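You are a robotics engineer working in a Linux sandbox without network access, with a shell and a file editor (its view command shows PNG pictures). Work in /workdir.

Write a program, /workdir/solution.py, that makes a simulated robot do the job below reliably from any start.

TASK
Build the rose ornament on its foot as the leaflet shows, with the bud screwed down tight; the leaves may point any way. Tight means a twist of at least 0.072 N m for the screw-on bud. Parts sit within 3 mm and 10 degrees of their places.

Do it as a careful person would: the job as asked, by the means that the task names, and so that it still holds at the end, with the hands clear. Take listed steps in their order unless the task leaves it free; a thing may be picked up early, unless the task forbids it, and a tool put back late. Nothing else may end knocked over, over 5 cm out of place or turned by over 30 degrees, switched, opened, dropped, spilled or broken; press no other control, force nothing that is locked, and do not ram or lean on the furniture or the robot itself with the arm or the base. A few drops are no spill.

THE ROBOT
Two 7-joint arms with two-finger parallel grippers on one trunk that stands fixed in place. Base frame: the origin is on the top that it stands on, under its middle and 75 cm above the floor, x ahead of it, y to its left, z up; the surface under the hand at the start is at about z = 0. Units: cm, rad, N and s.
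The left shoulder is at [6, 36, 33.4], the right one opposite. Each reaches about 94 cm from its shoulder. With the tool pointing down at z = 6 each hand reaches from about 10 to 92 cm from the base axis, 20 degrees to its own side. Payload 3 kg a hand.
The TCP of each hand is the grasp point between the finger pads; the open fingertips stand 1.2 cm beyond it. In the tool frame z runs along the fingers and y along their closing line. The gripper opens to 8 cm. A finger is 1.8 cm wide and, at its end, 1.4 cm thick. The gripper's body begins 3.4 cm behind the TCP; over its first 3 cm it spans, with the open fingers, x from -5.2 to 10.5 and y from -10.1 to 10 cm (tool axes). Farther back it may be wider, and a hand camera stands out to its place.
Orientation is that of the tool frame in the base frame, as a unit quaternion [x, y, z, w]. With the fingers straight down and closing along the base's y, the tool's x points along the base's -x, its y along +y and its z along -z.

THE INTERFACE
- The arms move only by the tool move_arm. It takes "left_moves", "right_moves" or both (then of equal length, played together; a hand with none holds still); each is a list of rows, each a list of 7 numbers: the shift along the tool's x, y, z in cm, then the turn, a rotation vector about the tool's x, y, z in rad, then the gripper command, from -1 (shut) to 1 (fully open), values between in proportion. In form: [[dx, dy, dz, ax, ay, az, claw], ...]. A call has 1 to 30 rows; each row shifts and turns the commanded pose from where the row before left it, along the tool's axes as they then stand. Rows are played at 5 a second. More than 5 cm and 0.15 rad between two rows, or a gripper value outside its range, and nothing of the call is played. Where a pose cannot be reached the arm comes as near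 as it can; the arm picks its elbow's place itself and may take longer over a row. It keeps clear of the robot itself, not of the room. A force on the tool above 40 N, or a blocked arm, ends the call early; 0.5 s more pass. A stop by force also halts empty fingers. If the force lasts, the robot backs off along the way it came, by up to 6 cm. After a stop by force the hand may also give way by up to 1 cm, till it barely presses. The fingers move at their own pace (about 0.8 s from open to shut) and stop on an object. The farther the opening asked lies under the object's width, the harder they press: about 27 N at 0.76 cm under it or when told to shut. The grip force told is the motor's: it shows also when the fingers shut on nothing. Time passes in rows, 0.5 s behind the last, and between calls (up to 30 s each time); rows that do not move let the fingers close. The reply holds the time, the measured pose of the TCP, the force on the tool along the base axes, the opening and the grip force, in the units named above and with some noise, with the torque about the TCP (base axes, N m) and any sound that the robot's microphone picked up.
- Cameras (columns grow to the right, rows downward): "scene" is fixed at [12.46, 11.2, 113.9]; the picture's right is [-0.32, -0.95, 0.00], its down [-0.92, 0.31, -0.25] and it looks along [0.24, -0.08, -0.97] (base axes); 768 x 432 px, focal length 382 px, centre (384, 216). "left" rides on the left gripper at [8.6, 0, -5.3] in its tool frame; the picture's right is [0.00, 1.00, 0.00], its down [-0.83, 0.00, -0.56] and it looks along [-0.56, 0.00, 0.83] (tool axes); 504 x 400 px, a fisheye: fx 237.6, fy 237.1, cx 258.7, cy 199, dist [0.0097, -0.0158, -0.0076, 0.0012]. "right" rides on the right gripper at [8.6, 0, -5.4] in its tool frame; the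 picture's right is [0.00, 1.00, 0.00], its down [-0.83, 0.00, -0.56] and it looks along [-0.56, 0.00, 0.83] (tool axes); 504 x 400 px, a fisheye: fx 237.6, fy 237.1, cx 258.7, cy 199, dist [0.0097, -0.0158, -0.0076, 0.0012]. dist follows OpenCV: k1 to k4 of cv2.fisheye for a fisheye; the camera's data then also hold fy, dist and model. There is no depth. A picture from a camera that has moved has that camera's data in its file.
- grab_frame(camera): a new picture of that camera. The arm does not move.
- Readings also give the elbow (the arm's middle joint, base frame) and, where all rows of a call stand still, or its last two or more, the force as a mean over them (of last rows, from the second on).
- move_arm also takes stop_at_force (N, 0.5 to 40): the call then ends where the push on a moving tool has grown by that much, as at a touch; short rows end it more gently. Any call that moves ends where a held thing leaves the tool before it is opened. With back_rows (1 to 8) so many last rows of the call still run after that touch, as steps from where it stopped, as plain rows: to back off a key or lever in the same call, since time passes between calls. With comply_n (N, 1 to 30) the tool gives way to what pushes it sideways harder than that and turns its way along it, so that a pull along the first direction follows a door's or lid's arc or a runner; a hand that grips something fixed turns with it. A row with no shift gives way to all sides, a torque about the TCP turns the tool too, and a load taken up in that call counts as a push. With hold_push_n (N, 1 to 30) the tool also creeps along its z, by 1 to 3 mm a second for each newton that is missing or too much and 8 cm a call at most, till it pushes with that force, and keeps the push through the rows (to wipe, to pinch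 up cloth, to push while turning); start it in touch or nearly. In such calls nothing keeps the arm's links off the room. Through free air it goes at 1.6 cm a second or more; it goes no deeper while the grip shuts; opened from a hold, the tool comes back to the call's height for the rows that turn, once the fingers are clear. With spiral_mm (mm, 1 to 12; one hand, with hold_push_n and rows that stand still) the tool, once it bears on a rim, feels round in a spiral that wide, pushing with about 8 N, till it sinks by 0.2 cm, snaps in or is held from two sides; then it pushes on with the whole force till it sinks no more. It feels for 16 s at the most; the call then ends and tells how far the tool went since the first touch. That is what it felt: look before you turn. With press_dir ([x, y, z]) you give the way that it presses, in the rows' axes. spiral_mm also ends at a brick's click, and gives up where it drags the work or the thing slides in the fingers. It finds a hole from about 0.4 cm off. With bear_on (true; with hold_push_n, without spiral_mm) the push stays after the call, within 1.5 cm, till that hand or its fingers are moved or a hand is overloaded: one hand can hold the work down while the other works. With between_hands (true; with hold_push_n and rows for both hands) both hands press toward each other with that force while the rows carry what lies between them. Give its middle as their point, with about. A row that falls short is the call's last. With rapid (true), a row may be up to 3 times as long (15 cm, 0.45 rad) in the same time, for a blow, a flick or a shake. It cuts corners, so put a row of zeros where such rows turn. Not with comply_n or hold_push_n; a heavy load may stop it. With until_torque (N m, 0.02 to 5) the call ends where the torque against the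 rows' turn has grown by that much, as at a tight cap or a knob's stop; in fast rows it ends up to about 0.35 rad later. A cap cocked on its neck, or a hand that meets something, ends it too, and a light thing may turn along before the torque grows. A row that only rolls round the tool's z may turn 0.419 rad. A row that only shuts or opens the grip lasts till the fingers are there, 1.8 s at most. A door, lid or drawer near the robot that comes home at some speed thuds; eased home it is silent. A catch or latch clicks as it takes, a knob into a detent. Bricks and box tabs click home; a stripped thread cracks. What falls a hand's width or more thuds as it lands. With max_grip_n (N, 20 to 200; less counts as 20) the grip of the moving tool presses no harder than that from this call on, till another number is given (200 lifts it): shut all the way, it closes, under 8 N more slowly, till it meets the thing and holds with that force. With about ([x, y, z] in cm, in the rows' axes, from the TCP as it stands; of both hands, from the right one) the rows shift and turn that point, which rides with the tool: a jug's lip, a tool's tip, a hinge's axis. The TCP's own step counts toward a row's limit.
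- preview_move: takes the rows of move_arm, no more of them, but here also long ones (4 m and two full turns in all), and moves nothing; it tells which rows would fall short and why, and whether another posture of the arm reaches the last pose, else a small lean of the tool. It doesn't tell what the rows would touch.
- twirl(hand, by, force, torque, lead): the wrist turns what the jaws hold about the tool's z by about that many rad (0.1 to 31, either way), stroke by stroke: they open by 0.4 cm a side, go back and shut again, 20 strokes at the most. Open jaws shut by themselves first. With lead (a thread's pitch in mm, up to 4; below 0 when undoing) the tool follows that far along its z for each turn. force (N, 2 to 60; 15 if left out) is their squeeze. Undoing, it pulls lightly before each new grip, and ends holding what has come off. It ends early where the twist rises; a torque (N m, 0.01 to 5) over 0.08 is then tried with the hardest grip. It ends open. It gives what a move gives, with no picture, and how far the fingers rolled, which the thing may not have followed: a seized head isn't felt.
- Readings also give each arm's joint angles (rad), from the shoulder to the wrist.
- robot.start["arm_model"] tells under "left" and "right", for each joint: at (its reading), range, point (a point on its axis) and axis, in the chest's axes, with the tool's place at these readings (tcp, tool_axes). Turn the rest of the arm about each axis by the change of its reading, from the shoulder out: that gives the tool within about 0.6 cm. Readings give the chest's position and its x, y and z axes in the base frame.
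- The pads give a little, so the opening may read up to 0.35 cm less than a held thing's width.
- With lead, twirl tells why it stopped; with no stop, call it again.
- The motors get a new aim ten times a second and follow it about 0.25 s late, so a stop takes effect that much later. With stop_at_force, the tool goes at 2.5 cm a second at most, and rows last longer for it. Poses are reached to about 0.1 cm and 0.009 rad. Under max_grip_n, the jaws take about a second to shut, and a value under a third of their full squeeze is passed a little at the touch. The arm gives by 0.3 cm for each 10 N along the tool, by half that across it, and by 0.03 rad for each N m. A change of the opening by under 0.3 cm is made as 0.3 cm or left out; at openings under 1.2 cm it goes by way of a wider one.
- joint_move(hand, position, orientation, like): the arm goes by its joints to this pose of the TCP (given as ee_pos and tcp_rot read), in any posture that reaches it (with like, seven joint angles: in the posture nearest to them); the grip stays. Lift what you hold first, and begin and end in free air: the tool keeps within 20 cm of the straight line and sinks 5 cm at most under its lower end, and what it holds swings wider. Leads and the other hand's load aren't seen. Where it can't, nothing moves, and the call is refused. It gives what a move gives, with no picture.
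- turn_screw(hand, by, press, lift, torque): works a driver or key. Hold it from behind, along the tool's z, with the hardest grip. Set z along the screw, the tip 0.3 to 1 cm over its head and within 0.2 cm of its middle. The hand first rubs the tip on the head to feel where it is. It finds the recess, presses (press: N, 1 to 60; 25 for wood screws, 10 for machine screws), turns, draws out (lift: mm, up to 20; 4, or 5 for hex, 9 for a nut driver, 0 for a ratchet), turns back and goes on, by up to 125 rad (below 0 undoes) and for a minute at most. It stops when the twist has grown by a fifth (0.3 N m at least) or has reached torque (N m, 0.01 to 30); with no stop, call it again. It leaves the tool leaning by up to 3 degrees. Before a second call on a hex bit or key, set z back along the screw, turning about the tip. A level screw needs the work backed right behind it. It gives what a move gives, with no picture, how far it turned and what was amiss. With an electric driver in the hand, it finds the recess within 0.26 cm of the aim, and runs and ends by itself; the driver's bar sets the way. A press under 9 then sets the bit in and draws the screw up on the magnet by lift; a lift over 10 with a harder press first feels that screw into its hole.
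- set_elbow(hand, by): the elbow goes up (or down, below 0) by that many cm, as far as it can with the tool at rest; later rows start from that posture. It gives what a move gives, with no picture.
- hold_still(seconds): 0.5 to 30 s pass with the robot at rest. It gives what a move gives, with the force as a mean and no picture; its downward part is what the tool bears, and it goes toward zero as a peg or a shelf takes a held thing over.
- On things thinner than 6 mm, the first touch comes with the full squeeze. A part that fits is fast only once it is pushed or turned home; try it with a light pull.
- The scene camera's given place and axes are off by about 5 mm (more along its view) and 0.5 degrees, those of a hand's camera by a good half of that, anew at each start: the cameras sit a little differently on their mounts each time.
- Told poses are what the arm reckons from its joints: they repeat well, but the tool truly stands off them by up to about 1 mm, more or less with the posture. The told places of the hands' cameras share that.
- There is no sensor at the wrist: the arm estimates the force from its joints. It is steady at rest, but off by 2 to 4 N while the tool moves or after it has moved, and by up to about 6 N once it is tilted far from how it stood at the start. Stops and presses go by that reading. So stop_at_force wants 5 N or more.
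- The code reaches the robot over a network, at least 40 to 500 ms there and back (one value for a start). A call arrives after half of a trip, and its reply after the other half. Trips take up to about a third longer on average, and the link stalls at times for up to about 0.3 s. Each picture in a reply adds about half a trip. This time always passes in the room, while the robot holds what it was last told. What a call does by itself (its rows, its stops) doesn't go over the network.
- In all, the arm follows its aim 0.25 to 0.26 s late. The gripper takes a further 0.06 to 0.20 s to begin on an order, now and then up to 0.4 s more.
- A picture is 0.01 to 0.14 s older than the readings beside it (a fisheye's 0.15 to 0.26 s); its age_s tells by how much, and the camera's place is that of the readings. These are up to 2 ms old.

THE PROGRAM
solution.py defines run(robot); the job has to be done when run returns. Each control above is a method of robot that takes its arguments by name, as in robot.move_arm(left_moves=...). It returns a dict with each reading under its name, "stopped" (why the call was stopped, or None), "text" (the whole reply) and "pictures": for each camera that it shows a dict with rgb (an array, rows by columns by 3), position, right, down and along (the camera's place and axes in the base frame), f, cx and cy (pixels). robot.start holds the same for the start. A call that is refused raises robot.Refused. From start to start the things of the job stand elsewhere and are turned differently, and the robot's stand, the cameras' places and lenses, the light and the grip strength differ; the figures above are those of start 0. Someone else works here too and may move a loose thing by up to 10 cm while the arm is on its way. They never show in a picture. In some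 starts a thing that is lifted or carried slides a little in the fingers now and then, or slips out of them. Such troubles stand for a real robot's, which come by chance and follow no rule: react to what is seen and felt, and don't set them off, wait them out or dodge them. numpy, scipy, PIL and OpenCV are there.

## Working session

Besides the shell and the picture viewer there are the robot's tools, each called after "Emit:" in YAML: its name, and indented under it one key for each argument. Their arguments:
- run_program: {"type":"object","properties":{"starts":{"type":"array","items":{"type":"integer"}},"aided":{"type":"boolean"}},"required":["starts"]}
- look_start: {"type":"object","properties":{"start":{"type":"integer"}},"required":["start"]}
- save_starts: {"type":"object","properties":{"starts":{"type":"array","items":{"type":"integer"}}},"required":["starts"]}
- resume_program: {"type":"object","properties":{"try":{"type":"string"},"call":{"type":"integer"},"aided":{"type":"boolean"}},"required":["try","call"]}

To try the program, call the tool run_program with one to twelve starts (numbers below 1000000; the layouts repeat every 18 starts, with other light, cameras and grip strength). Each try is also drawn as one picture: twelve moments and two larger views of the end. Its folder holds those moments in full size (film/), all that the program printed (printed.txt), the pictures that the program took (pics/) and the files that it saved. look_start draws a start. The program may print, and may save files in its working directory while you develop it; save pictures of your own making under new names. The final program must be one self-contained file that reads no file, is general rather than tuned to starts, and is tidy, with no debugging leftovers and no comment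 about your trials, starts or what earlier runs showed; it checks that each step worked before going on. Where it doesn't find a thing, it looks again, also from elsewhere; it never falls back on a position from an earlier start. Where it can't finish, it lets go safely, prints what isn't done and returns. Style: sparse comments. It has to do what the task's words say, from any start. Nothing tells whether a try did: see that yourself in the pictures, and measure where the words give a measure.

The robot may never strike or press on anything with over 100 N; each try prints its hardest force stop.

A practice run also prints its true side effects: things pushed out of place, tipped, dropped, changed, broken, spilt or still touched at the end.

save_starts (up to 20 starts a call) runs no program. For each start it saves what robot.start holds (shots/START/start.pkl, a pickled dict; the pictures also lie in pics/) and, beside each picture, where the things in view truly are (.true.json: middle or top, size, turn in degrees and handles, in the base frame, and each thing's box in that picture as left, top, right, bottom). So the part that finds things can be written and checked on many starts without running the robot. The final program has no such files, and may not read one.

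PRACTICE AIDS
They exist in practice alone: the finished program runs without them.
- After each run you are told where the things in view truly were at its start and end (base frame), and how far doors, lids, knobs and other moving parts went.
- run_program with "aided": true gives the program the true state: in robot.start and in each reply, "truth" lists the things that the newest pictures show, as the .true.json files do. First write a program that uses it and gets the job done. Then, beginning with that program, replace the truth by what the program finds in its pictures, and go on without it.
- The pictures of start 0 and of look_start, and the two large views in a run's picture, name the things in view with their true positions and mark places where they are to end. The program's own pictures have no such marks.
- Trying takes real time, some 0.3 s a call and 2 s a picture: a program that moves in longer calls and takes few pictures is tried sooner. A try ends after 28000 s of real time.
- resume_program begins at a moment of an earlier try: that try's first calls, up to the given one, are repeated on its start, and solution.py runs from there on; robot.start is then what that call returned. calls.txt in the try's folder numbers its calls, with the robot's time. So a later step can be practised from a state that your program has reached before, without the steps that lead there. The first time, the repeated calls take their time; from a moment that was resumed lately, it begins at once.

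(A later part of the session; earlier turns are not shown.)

View /workdir/m0.png

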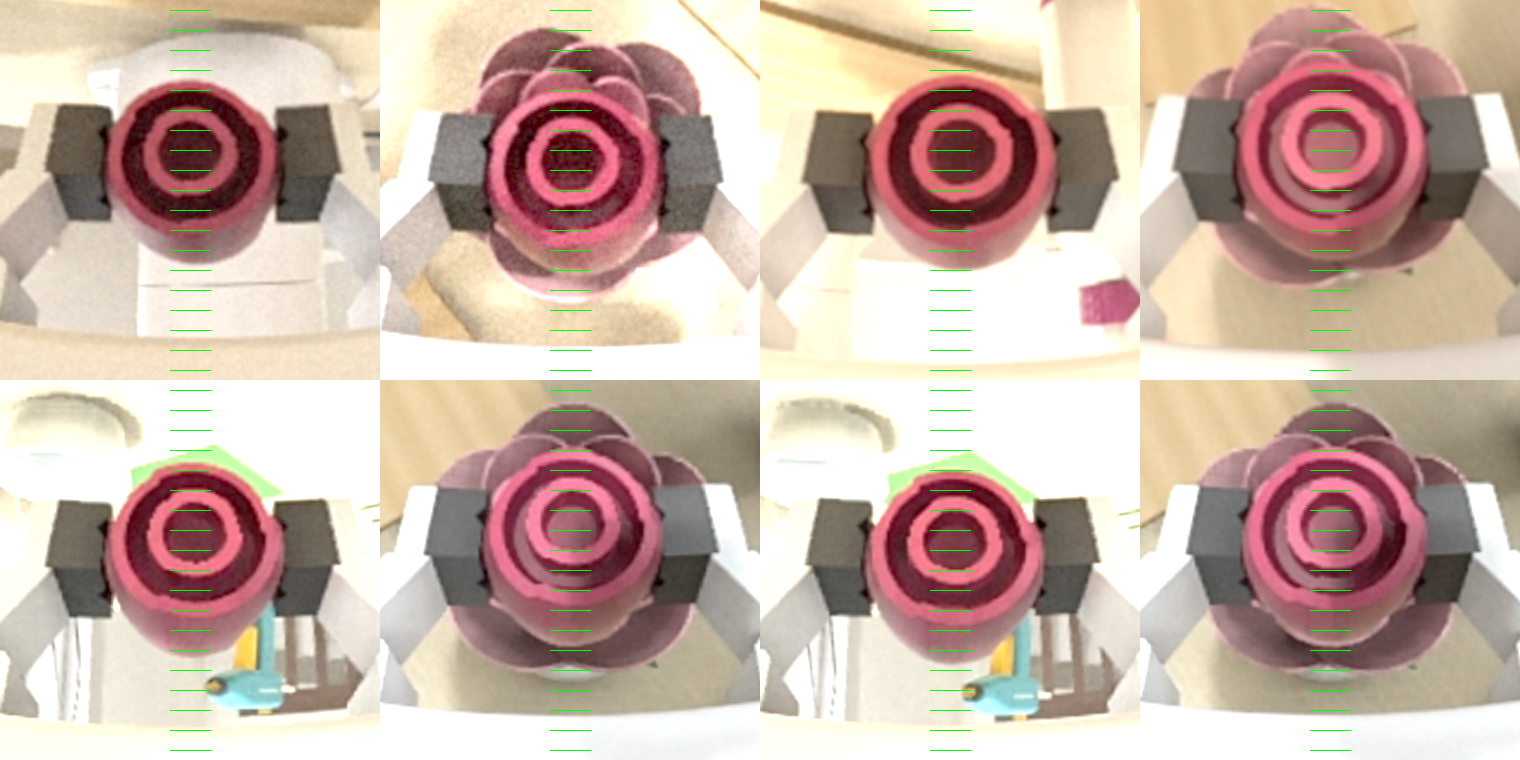

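```bash
cd /workdir; ls; wc -l src/*; cat mk.sh; cat lg.sh
```

```text
__pycache__
ba.py
ba1.pkl
ba_init.pkl
ba_init.py
base.py
bound.pkl
buds.pkl
build_data.py
close.pkl
data.py
dv.py
e1.py
e2.py
e3.py
e4.py
e5.py
e6.py
ed.py
k_job_v1.bak
lg.sh
lib.py
lib_old.py
m0.png
m1.png
m2.png
mk.sh
pics
rb.py
runs
shapes0.py
shots
solution.py
src
start0
t1.py
t10.py
t11.py
t12.py
t13.py
t14.py
t15.py
t16.py
t17.py
t18.py
t19.py
t2.py
t20.py
t21.py
t22.py
t23.py
t24.py
t25.py
t26.py
t27.py
t28.py
t29.py
t3.py
t30.py
t31.py
t32.py
t33.py
t34.py
t35.py
t36.py
t37.py
t38.py
t39.py
t4.py
t40.py
t41.py
t42.py
t5.py
t6.py
t7.py
t8.py
t9.py
t_bud0.py
t_close.py
t_col.py
t_end.py
t_find.py
t_fing.py
t_fit0.py
t_kin.py
t_ov.py
t_plan.py
t_rank.py
t_show.py
t_stem0.py
t_sv.py
t_yaw.py
truth.py
truths.txt
viz.py
x_base.py
x_data.py
x_dev.py
x_hand.py
x_look.py
x_phys.py
x_phys2.py
x_prev.py
x_probe.py
x_ref.py
x_res.py
x_rest.py
x_screw.py
x_tol.py
x_wedge.py
  106 src/a_geo.py
  105 src/b_kin.py
  126 src/c_cam.py
  216 src/d_rig.py
  159 src/e_shape.py
  182 src/f_fit.py
   32 src/g_parts.py
  128 src/h_survey.py
  137 src/i_grasp.py
  237 src/j_table.py
  483 src/k_job.py
 1911 total
cat src/[a-z]_*.py > lib.py
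for r in runs/$1*; do echo "== $r thread-retries: $(grep -ac 'in_hand<thread' $r/log.txt) refused: $(grep -ac REFUSED $r/log.txt) $(grep -a '^END' $r/log.txt | cut -c1-22)"; grep -an "^Trouble\|^shift\|^screw\|^Not\|^The\|Error\|heard" $r/log.txt | sed 's/ F\[.*\] w/ w/' | cut -c1-140; done
```

```bash
cd /workdir; cat src/a_geo.py src/b_kin.py src/c_cam.py src/d_rig.py
```

```text
import itertools
import math
from collections import Counter, namedtuple
from contextlib import suppress
from operator import itemgetter

import cv2
import numpy as np
from scipy import ndimage
from scipy.sparse.csgraph import dijkstra
from scipy.spatial import cKDTree
from scipy.spatial.transform import Rotation

X, Y, Z = np.eye(3)
DEG = math.pi / 180
FIFTH = 2 * math.pi / 5
HANDS = ("left", "right")
first = itemgetter(0)


def other(hand):
    return HANDS[hand == "left"]


def unit(v):
    v = np.asarray(v, float)
    return v / (np.linalg.norm(v, axis=-1, keepdims=True) + 1e-12)


def rot(vector):
    return Rotation.from_rotvec(vector).as_matrix()


def rotvec(matrix):
    return Rotation.from_matrix(matrix).as_rotvec()


def pose(turn=None, at=(0, 0, 0)):
    T = np.eye(4)
    if turn is not None:
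        T[:3, :3] = turn
    T[:3, 3] = at
    return T


def inv(T):
    return np.linalg.inv(T)


def apply(T, points):
    return np.asarray(points, float) @ np.swapaxes(T[..., :3, :3], -1, -2) + T[..., None, :3, 3]


def shifted(T, by):
    T = np.array(T)
    T[..., :3, 3] += by
    return T


def backed(tool, by):
    return shifted(tool, -np.asarray(by)[..., None] * tool[..., :3, 2])


def at_height(T, z):
    return shifted(T, (z - T[..., 2, 3])[..., None] * Z)


def frame(z, y):
    """Axes with the given z, and y as near to the given one as can be."""
    z = unit(z)
    x = unit(np.cross(y, z))
    return np.column_stack([x, np.cross(z, x), z])


def heading(angle):
    return np.array([math.cos(angle), math.sin(angle), 0.0])


def yaw_of(T):
    return math.atan2(T[1, 0], T[0, 0])


def angle_between(a, b):
    return math.acos(float(np.clip(unit(a) @ unit(b), -1, 1)))


def wrap(angle, period=2 * math.pi):
    return (angle + period / 2) % period - period / 2


def gap(A, B):
    return np.linalg.norm(A[:3, 3] - B[:3, 3]), np.linalg.norm(rotvec(A[:3, :3].T @ B[:3, :3]))


def blend(A, B, share):
    turn = A[:3, :3] @ rot(share * rotvec(A[:3, :3].T @ B[:3, :3]))
    return pose(turn, A[:3, 3] + share * (B[:3, 3] - A[:3, 3]))


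def spiral(step, count):
    """Level offsets that cover a disc evenly, from its middle outward."""
    return [step * math.sqrt(k) * heading(2.4 * k) for k in range(1, count + 1)]


def lattice(x, y, z, step):
    return np.stack(np.meshgrid(*(np.arange(*ends, step, dtype=np.float32) for ends in (x, y, z)), indexing="ij"), -1)


# The robot keeps its hands this far from the axis on which an arm stands.
PEDESTAL = 10.4


class Arm:
    """Kinematics of one arm, and balls that enclose its links."""

    def __init__(self, start, hand):
        model = start["arm_model"][hand]
        chest, axes = np.array(start["chest position"]), np.array(start["chest axes"])
        self.at = np.array(model["at"])
        self.low, self.high = np.array(model["range"]).T
        self.point = np.array(model["point"]) @ axes + chest
        self.axis = unit(np.array(model["axis"]) @ axes)
        tool_axes = np.array(model["tool_axes"]) @ axes
        self.tool = pose(frame(tool_axes[2], tool_axes[1]), np.array(model["tcp"]) @ axes + chest)
        self.shoulder = self.point[0]
        self.side = np.sign(self.shoulder[1])
        self.link, self.centre, self.radius = self._balls()

    def _balls(self):
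        p, a = self.point, self.axis
        upper = unit(p[2] - p[0])
        fore = a[4] * np.sign(a[4] @ (p[4] - p[3]))
        tool = self.tool
        balls = [(0, p[0] - h * Z, PEDESTAL) for h in (30, 25, 20, 15, 10)]
        balls += [(0, p[0] - 27 * Z - 8 * X, 11.5)]
        balls += [(1, p[0] + s * a[1], 6.5) for s in (-7, 0, 7)]
        balls += [(2, p[0] + s * upper, 6.5) for s in (8, 16, 24)]
        balls += [(3, p[3] + s * a[3], 6.5) for s in (-5.5, 0, 5.5)]
        balls += [(4, p[4] - s * fore, 6.2) for s in (33, 27, 21)]
        balls += [(5, p[4] - s * fore + t * a[5], r) for s, t, r in ((15, 6, 4.5), (8, 8.5, 4.5), (0, 4.5, 5.5), (0, 9, 5.6))]
        balls += [(6, p[4], 5.5)]
        balls += [(7, apply(tool, [[0, 0, -z]])[0], 5.2) for z in (25, 19, 13)]
        balls += [(7, apply(tool, [[0, y, -7]])[0], 4.0) for y in (-7, -2.5, 2.5, 7)]
        balls += [(7, apply(tool, [[8.6, 0, -6]])[0], 2.8), (7, apply(tool, [[4, 0, -8.5]])[0], 2.5)]
        balls += [(7, apply(tool, [[0, y, -1]])[0], 2.2) for y in (-4, 0, 4)]
        return (np.array(column) for column in zip(*balls))

    def links(self, q):
        """The motion of every link from the posture in which the model was given."""
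        q = np.atleast_2d(q)
        chain = [np.tile(np.eye(4), (len(q), 1, 1))]
        for j in range(7):
            step = chain[0].copy()
            K = np.cross(np.eye(3), self.axis[j])
            d = (q[:, j] - self.at[j])[:, None, None]
            step[:, :3, :3] += np.sin(d) * K + (1 - np.cos(d)) * (K @ K)
            step[:, :3, 3] = self.point[j] - step[:, :3, :3] @ self.point[j]
            chain.append(chain[-1] @ step)
        return np.stack(chain, 1)

    def tool_at(self, q):
        return self.links(q)[:, 7] @ self.tool

    def balls(self, q):
        M = self.links(q)[:, self.link]
        return np.einsum("nbij,bj->nbi", M[..., :3, :3], self.centre) + M[..., :3, 3]

    def slack(self, q):
        """Each posture's distance to the nearest end of a joint's range; the elbow needs less."""
        room = np.minimum(q - self.low, self.high - q)
        return (room * [1, 1, 1, 2.5, 1, 1, 1]).min(-1)

    def solve(self, goals, q, rounds=45, relax=True):
        """Postures that reach the goals, found from q. Returns them and which ones got there."""
        q = np.array(q, float)
        for i in range(rounds):
            M = self.links(q)
            T = M[:, 7] @ self.tool
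            axes = np.einsum("njab,jb->nja", M[:, :7, :3, :3], self.axis)
            points = np.einsum("njab,jb->nja", M[:, :7, :3, :3], self.point) + M[:, :7, :3, 3]
            turn = rotvec(goals[:, :3, :3] @ np.swapaxes(T[:, :3, :3], 1, 2))
            error = np.concatenate([(goals[:, :3, 3] - T[:, :3, 3]) / 30, turn], 1)
            J = np.swapaxes(np.concatenate([np.cross(axes, T[:, None, :3, 3] - points) / 30, axes], 2), 1, 2)
            pull = np.zeros_like(q)
            if relax and i < rounds - 8:
                pull = np.maximum(0, self.low + 0.5 - q) - np.maximum(0, q - self.high + 0.5)
                pull[:, 3] = 0
                pull[:, 2] -= 0.25 * q[:, 2]
            rest = error - np.einsum("nij,nj->ni", J, pull)
            gain = np.linalg.solve(J @ np.swapaxes(J, 1, 2) + 1e-3 * np.eye(6), rest[..., None])[..., 0]
            step = np.einsum("nij,ni->nj", J, gain) + pull
            step *= np.minimum(1, 0.4 / (np.abs(step).max(1, keepdims=True) + 1e-9))
            q = np.clip(q + step, self.low + 0.02, self.high - 0.02)
        return q, np.abs(error).max(1) < 2e-3

    def postures(self, goals):
        """For each goal the easiest posture with the elbow up, and whether there is one."""
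        goals = np.asarray(goals)
        wrist = goals[:, :3, 3] - 20 * goals[:, :3, 2] - self.shoulder
        seeds = np.tile([0, 0.1, 0, 2.1, 0, 0.9, 0], (len(goals), 3, 1)).astype(float)
        seeds[..., 0] = (np.arctan2(wrist[:, 1], wrist[:, 0]) * self.axis[0, 2])[:, None]
        seeds[..., 6] = self.low[6] + (self.high[6] - self.low[6]) * np.array([0.17, 0.5, 0.83])
        q, found = self.solve(np.repeat(goals, 3, 0), seeds.reshape(-1, 7))
        strain = np.where(found, self.strain(q), np.inf).reshape(-1, 3)
        best = strain.argmin(1)
        rows = np.arange(len(goals))
        return q.reshape(-1, 3, 7)[rows, best], np.isfinite(strain[rows, best])

    def strain(self, q):
        near_end = np.maximum(0, 0.5 - self.slack(q))
        return 8 * near_end ** 2 + 0.3 * q[:, 2] ** 2 + 0.15 * q[:, 4] ** 2 + np.maximum(0, 0.9 - q[:, 3]) ** 2


def tints(rgb):
    logs = np.log(cv2.GaussianBlur(rgb.astype(np.float32), (0, 0), 0.7) + 3)
    return np.stack([logs[..., 0] - logs[..., 1], logs[..., 2] - logs[..., 1]], -1)


def commonest(values):
    centre = np.median(values, 0)
    for reach in (0.15, 0.08, 0.05, 0.04, 0.04, 0.04):
        apart = np.linalg.norm(values - centre, axis=1)
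        centre = values[apart <= max(reach, apart.min())].mean(0)
    return centre


def ramp(values, low, high):
    return np.clip((values - low) / (high - low), 0, 1).astype(np.float32)


def sample(image, pixels):
    pixels = np.asarray(pixels, np.float32)
    flat = pixels.reshape(-1, 2)
    padded = np.zeros((-(-len(flat) // 1024) * 1024 or 1024, 2), np.float32)
    padded[:len(flat)] = flat
    out = cv2.remap(image, padded.reshape(-1, 1024, 2), None, cv2.INTER_LINEAR, borderMode=cv2.BORDER_REPLICATE)
    return out.reshape((-1,) + image.shape[2:])[:len(flat)].reshape(pixels.shape[:-1] + image.shape[2:])


# A finger as boxes: half its width, then from and to outward of the pad's face, then from and to along the tool.
FINGER = np.array([[0.9, 0.0, 1.45, -0.8, 1.2], [1.0, 0.6, 2.2, -1.8, -0.6], [1.05, 1.2, 2.65, -3.5, -1.6],
                   [1.05, 0.0, 2.65, -4.5, -3.0]])


def finger_boxes(opening):
    boxes = []
    for half, inner, outer, back, front in FINGER:
        boxes.append([[-half, opening / 2 + inner, back], [half, opening / 2 + outer, front]])
        boxes.append([[-half, -opening / 2 - outer, back], [half, -opening / 2 - inner, front]])
    return np.array(boxes)


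class View:
    """One picture of a hand's fisheye, with the camera's pose corrected for its mount."""

    def __init__(self, picture, tool, opening, mount, table_tint):
        self.rgb = np.asarray(picture["rgb"])
        self.told = pose(frame(picture["along"], picture["down"]), picture["position"])
        self.T = self.told @ mount
        self.tool, self.opening, self.table_tint = tool, opening, table_tint
        self.focal = np.array([picture["f"], picture["fy"]])
        self.middle = np.array([picture["cx"], picture["cy"]])
        self.dist = np.array(picture["dist"])
        self.size = np.array(self.rgb.shape[1::-1])
        self.smooth = cv2.GaussianBlur(self.rgb.astype(np.float32), (0, 0), 0.6)
        self._masks = {}

    @property
    def eye(self):
        return self.T[:3, 3]

    def _spread(self, theta):
        k, t = self.dist, theta * theta
        return 1 + t * (k[0] + t * (k[1] + t * (k[2] + t * k[3])))

    def project(self, points):
        c = (np.asarray(points, float) - self.eye) @ self.T[:3, :3]
        r = np.hypot(c[..., 0], c[..., 1]) + 1e-9
        theta = np.arctan2(r, c[..., 2])
        scale = theta * self._spread(np.minimum(theta, 1.3)) / r
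        return self.middle + self.focal * c[..., :2] * scale[..., None]

    def rays(self, pixels):
        d = (np.asarray(pixels, float) - self.middle) / self.focal
        r = np.linalg.norm(d, axis=-1) + 1e-9
        theta = r
        for _ in range(4):
            theta = r / self._spread(theta)
        local = np.concatenate([d * (np.sin(theta) / r)[..., None], np.cos(theta)[..., None]], -1)
        return local @ self.T[:3, :3].T

    def on_level(self, pixels, z):
        rays = self.rays(pixels)
        return self.eye + rays * ((z - self.eye[2]) / np.minimum(rays[..., 2], -1e-3))[..., None]

    def framed(self, pixels):
        inside = ((pixels > 3) & (pixels < self.size - 4)).all(-1)
        return inside & (np.linalg.norm(pixels - self.middle, axis=-1) < 0.99 * self.focal[0])

    def sees(self, points, margin=0.12):
        """Which points are in the picture and not behind the camera's own hand."""
        back = inv(self.tool)
        eye, local = apply(back, [self.eye])[0], apply(back, points)
        boxes = np.concatenate([finger_boxes(self.opening), [[[-3.2, -10.3, -12], [2.2, 10.3, -3.6]]]])
        way = local - eye
        way[np.abs(way) < 1e-9] = 1e-9
        a = (boxes[:, 0] - margin - eye) / way[:, None]
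        b = (boxes[:, 1] + margin - eye) / way[:, None]
        enter, leave = np.minimum(a, b).max(-1), np.maximum(a, b).min(-1)
        return self.framed(self.project(points)) & ~((enter < leave) & (enter < 1) & (leave > 0)).any(1)

    def mask(self, colour):
        """How much each pixel has the named colour, judged against the table's own."""
        if not self._masks:
            red, blue = np.moveaxis(tints(self.rgb) - self.table_tint, -1, 0)
            purple, pale = 0.8 * red + 0.6 * blue, 0.8 * blue - 0.6 * red
            lit = ramp(self.smooth.max(-1), 10, 22)
            plain = ramp(-np.abs(purple), -0.13, -0.08)
            pink = ramp(blue + 0.33 * red, 0.12, 0.21) * ramp(red, 0.06, 0.16) * lit
            self._masks = {"green": ramp(-purple, 0.13, 0.29) * lit,
                           "pink": pink,
                           "crimson": pink * ramp(purple, 0.3, 0.6),
                           "white": plain * ramp(pale, 0.05, 0.13) * ramp(self.smooth.max(-1), 50, 70),
                           "wood": plain * ramp(-pale, -0.07, -0.03) * lit}
        return self._masks[colour]

    def open_pixels(self):
        """One where the picture shows the room and not the camera's own hand."""
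        pixels = np.stack(np.meshgrid(*(np.arange(1.5, n, 4) for n in self.size)), -1)
        seen = self.sees(self.eye + 30 * self.rays(pixels.reshape(-1, 2)), 0.35).reshape(pixels.shape[:2])
        return cv2.resize(cv2.erode(seen.astype(np.float32), np.ones((3, 3))), tuple(map(int, self.size)))

    def covered_by(self, points):
        image = np.zeros(self.rgb.shape[:2], np.float32)
        for pixel, far in zip(self.project(points), np.linalg.norm(points - self.eye, axis=1)):
            cv2.circle(image, tuple(map(int, pixel.round())), int(3.5 + 0.4 * self.focal[0] / far), 1.0, -1)
        return image


MAST = np.array([[-2 - 0.2 * z, 0, z] for z in range(4, 110, 5)])


def joint_span(a, b):
    """How far two postures are apart; the wrist's joints count less."""
    return (np.abs(a - b) * [1, 1, 1, 1, 0.7, 0.7, 0.3]).max(-1)


class Trouble(Exception):
    """A step did not go as planned."""


class Rig:
    """The robot's two arms: readings, plain moves, and planned travel among what has been seen."""

    def __init__(self, robot):
        self.robot = robot
        self.reading = robot.start
        self.arms = {hand: Arm(robot.start, hand) for hand in HANDS}
        self.claw = dict.fromkeys(HANDS, 1.0)
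        self.mount = {hand: np.eye(4) for hand in HANDS}
        self.load = dict.fromkeys(HANDS)
        self.table_tint = dict.fromkeys(HANDS)
        self.camera = {hand: inv(self.tool(hand)) @ self.view(hand, robot.start).told for hand in HANDS}
        self.obstacles = cKDTree([[0, 0, -50]])
        self.unreached = {hand: [] for hand in HANDS}

    def tool(self, hand):
        return pose(Rotation.from_quat(self.reading[hand + "_tcp_rot"]).as_matrix(), self.reading[hand + "_ee_pos"])

    def joints(self, hand):
        return np.array(self.reading[hand + "_joint angles"])

    def opening(self, hand):
        return self.reading[hand + "_grip_width"]

    def view(self, hand, reply):
        return View(reply["pictures"][hand], self.tool(hand), self.opening(hand), self.mount[hand], self.table_tint[hand])

    def look(self, hand):
        self.reading = self.robot.hold_still(seconds=0.5)
        return self.view(hand, self.robot.grab_frame(camera=hand))

    def calibrate(self, hand, views):
        """Learns the camera's mount and the table's colour from views with open fingers."""
        places = lattice((14, 56), (-54, 54), (0, 1), 1).reshape(-1, 3)
        self.table_tint[hand] = commonest(np.concatenate(
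            [sample(tints(view.rgb), view.project(places[view.sees(places, 0.5)])) for view in views]))
        self.mount[hand] = mount_from_pads(views)
        for view in views:
            view.T, view.table_tint = view.told @ self.mount[hand], self.table_tint[hand]

    def play(self, hand, rows, **options):
        rows = [[float(v) for v in row] for row in rows]
        for i in range(0, len(rows), 30):
            self.reading = self.robot.move_arm(**{hand + "_moves": rows[i:i + 30]}, **options)
            if self.reading["stopped"]:
                return False
        return True

    def rows(self, hand, way, step):
        here, rows = self.tool(hand), []
        for goal in way:
            far, turn = gap(here, goal)
            n = max(1, math.ceil(far / step), math.ceil(turn / min(0.14, 0.05 * step + 0.02)))
            poses = [blend(here, goal, i / n) for i in range(n + 1)]
            for a, b in zip(poses, poses[1:]):
                d = inv(a) @ b
                rows.append([*d[:3, 3], *rotvec(d[:3, :3]), self.claw[hand]])
            here = goal
        return rows

    def line(self, hand, *way, step=3.0, **options):
        """Straight through the given poses. True if the last one was reached."""
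        done = self.play(hand, self.rows(hand, way, step), **options)
        far, turn = gap(self.tool(hand), way[-1])
        return done and far < 0.5 and turn < 0.05

    def jaws(self, hand, opening, **options):
        self.claw[hand] = float(np.clip(opening / 4 - 1, -1, 1))
        self.play(hand, [[0] * 6 + [self.claw[hand]]], **options)
        return self.opening(hand)

    def roll(self, hand, angle):
        """Rolls the tool about its z until the wrist's last joint reads the angle."""
        arm = self.arms[hand]
        by = (angle - self.joints(hand)[6]) * (arm.axis[6] @ arm.tool[:3, 2])
        self.line(hand, *(self.tool(hand) @ pose(rot(share * by * Z)) for share in (0.33, 0.67, 1)))

    def clearance(self, hand, q, near_work=False, alone=False):
        """The least gap of each posture to the robot itself, the table and what stands on it."""
        arm, twin = self.arms[hand], self.arms[other(hand)]
        balls, radius, link = arm.balls(q), arm.radius, arm.link
        if self.load[hand] is not None and not near_work:
            load = self.load[hand]
            balls = np.concatenate([balls, apply(arm.tool_at(q), load)], 1)
            radius, link = np.append(radius, np.full(len(load), 1.0)), np.append(link, np.full(len(load), 7))

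        def between(a, ra, b, rb):
            return (np.linalg.norm(a[:, :, None] - b[:, None], axis=-1) - ra[:, None] - rb).min((1, 2))

        far, near, moving = link >= 6, link <= 2, link >= 2
        others = twin.balls(self.rest(other(hand)) if alone else self.joints(other(hand)))
        base, links, wrist = (-1.5, 1.5, 0) if near_work else (0.5, 4.2, 3)
        gaps = [between(balls[:, far], radius[far], balls[:, near], (radius + base * (link == 0))[near])]
        gaps.append(between(balls[:, moving], (radius + wrist * (link == 6))[moving],
                            others, twin.radius + np.where(twin.link == 0, base, links)))
        gaps.append(between(balls[:, moving], radius[moving], MAST[None], np.full(len(MAST), 5.0)))
        outer = (link >= 3) & ((radius > 4.2) | (not near_work))
        gaps.append((balls[:, outer, 2] - radius[outer]).min(1) - 1)
        gaps.append((self.obstacles.query(balls[:, outer], distance_upper_bound=15)[0] - radius[outer]).min(1))
        return np.min(gaps, 0)

    def follow(self, hand, q, way):
        """The postures that the arm passes when it goes from q straight through the poses."""
        arm, passed, good = self.arms[hand], [], np.ones(len(q), bool)
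        for goals in way:
            q, found = arm.solve(goals, q, rounds=7, relax=False)
            good &= found
            passed.append(q)
        return np.stack(passed, 1), good

    def stops(self, hand, ends):
        """Postures by which a way between two others may lead, and what speaks against each."""
        arm, rng = self.arms[hand], np.random.default_rng(0)
        stops = [ends, [self.rest(hand, ends[:, 6].mean())]]
        for q, T in zip(ends, arm.tool_at(ends)):
            out = unit((T[:3, 3] - arm.shoulder) * [1, 1, 0])
            tries = np.array([shifted(T, max(4, z - T[2, 3]) * Z + r * out) for z in (20, 32, 42) for r in (-10, 0, 10)])
            stops.append(arm.solve(tries, np.tile(q, (len(tries), 1)), rounds=20, relax=False)[0])
        chance = [q + rng.normal(0, spread, (40, 7)) for q, spread in zip([*ends, ends.mean(0)], (0.2, 0.2, 0.5))]
        stops, chance = np.concatenate(stops), np.clip(np.concatenate(chance), arm.low + 0.1, arm.high - 0.1)
        return np.concatenate([stops, chance]), np.repeat([0.2, 1.0], [len(stops), len(chance)])

    def route(self, hand, goal, barred=()):
        """The stops on a short and clear way to the posture, or None."""
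        ends = np.array([self.joints(hand), goal])
        spare = self.clearance(hand, ends) - 0.3

        def clear(q):
            good = self.clearance(hand, q) >= np.minimum(1.5, (spare + 4 * joint_span(q[:, None], ends)).min(1))
            return np.all([good] + [joint_span(q, middle) > reach for middle, reach in barred], 0)

        def free(a, b):
            return clear(np.linspace(a, b, 3 + int(np.abs(b - a).max() / 0.06))).all()

        if free(*ends):
            return [goal]
        stops, cost = self.stops(hand, ends)
        good = clear(stops) | (np.arange(len(stops)) < 2)
        stops, checked = stops[good], set()
        lengths = joint_span(stops[:, None], stops) + cost[good]
        for _ in range(400):
            far, before = dijkstra(lengths, indices=0, return_predecessors=True)
            if not np.isfinite(far[1]):
                break
            way = [1]
            while way[0] != 0:
                way.insert(0, before[way[0]])
            for leg in set(zip(way, way[1:])) - checked:
                checked.add(leg)
                if not free(*stops[list(leg)]):
                    lengths[leg] = np.inf
            if np.isfinite(lengths[way[:-1], way[1:]]).all():
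                return stops[way[1:]]
        return None

    def rest(self, hand, roll=None):
        return np.array([0.0, -0.7, 0, 1.8, 0, 1.4, self.joints(hand)[6] if roll is None else roll])

    def swing(self, hand, q):
        T = self.arms[hand].tool_at(q)[0]
        self.reading = self.robot.joint_move(hand=hand, position=T[:3, 3].tolist(), like=q.tolist(),
                                             orientation=Rotation.from_matrix(T[:3, :3]).as_quat().tolist())
        if self.reading["stopped"]:
            raise Trouble("the %s arm was stopped: %s" % (hand, self.reading["stopped"]))

    def reach(self, hand, goal):
        """By the joints to a posture, on a way that is clear. False if there is none."""
        barred = []
        while len(barred) < 3 and (way := self.route(hand, goal, barred)) is not None:
            try:
                for stop in way:
                    here = self.joints(hand)
                    for q in np.linspace(here, stop, math.ceil(joint_span(here, stop) / 0.7 + 1e-6) + 1)[1:]:
                        self.swing(hand, q)
                return True
            except self.robot.Refused:
                barred.append(((self.joints(hand) + q) / 2, 0.3 * joint_span(self.joints(hand), q)))
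        self.unreached[hand].append(goal)
        return False

    def travel(self, hand, goal):
        if not self.reach(hand, goal):
            raise Trouble("there is no clear way for the %s arm" % hand)

    def resting(self, hand):
        return np.abs(self.joints(hand) - self.rest(hand)).max() < 0.25

    def use(self, hand):
        """Gives this hand the room: the other one goes to rest."""
        if not self.resting(other(hand)):
            self.travel(other(hand), self.rest(other(hand)))

    def aim(self, hand, target, eye, ahead):
        """The tool's pose with which its camera, at eye, has the target in the middle and the fingers ahead."""
        return pose(frame(np.subtract(target, eye), ahead), eye) @ inv(self.camera[hand])

    def effort(self, hand, q, least=0.5):
        """What speaks against each posture: strained joints, little room, a long way or none."""
        room = self.clearance(hand, q, alone=True)
        cost = self.arms[hand].strain(q) + 0.15 * joint_span(q, self.joints(hand)) + np.interp(room, (0, 3, 5.5), (1.5, 0.5, 0))
        cost += sum(4 * (joint_span(q, goal) < 0.3) for goal in self.unreached[hand])
        return np.where(room > least, cost, np.inf)
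```

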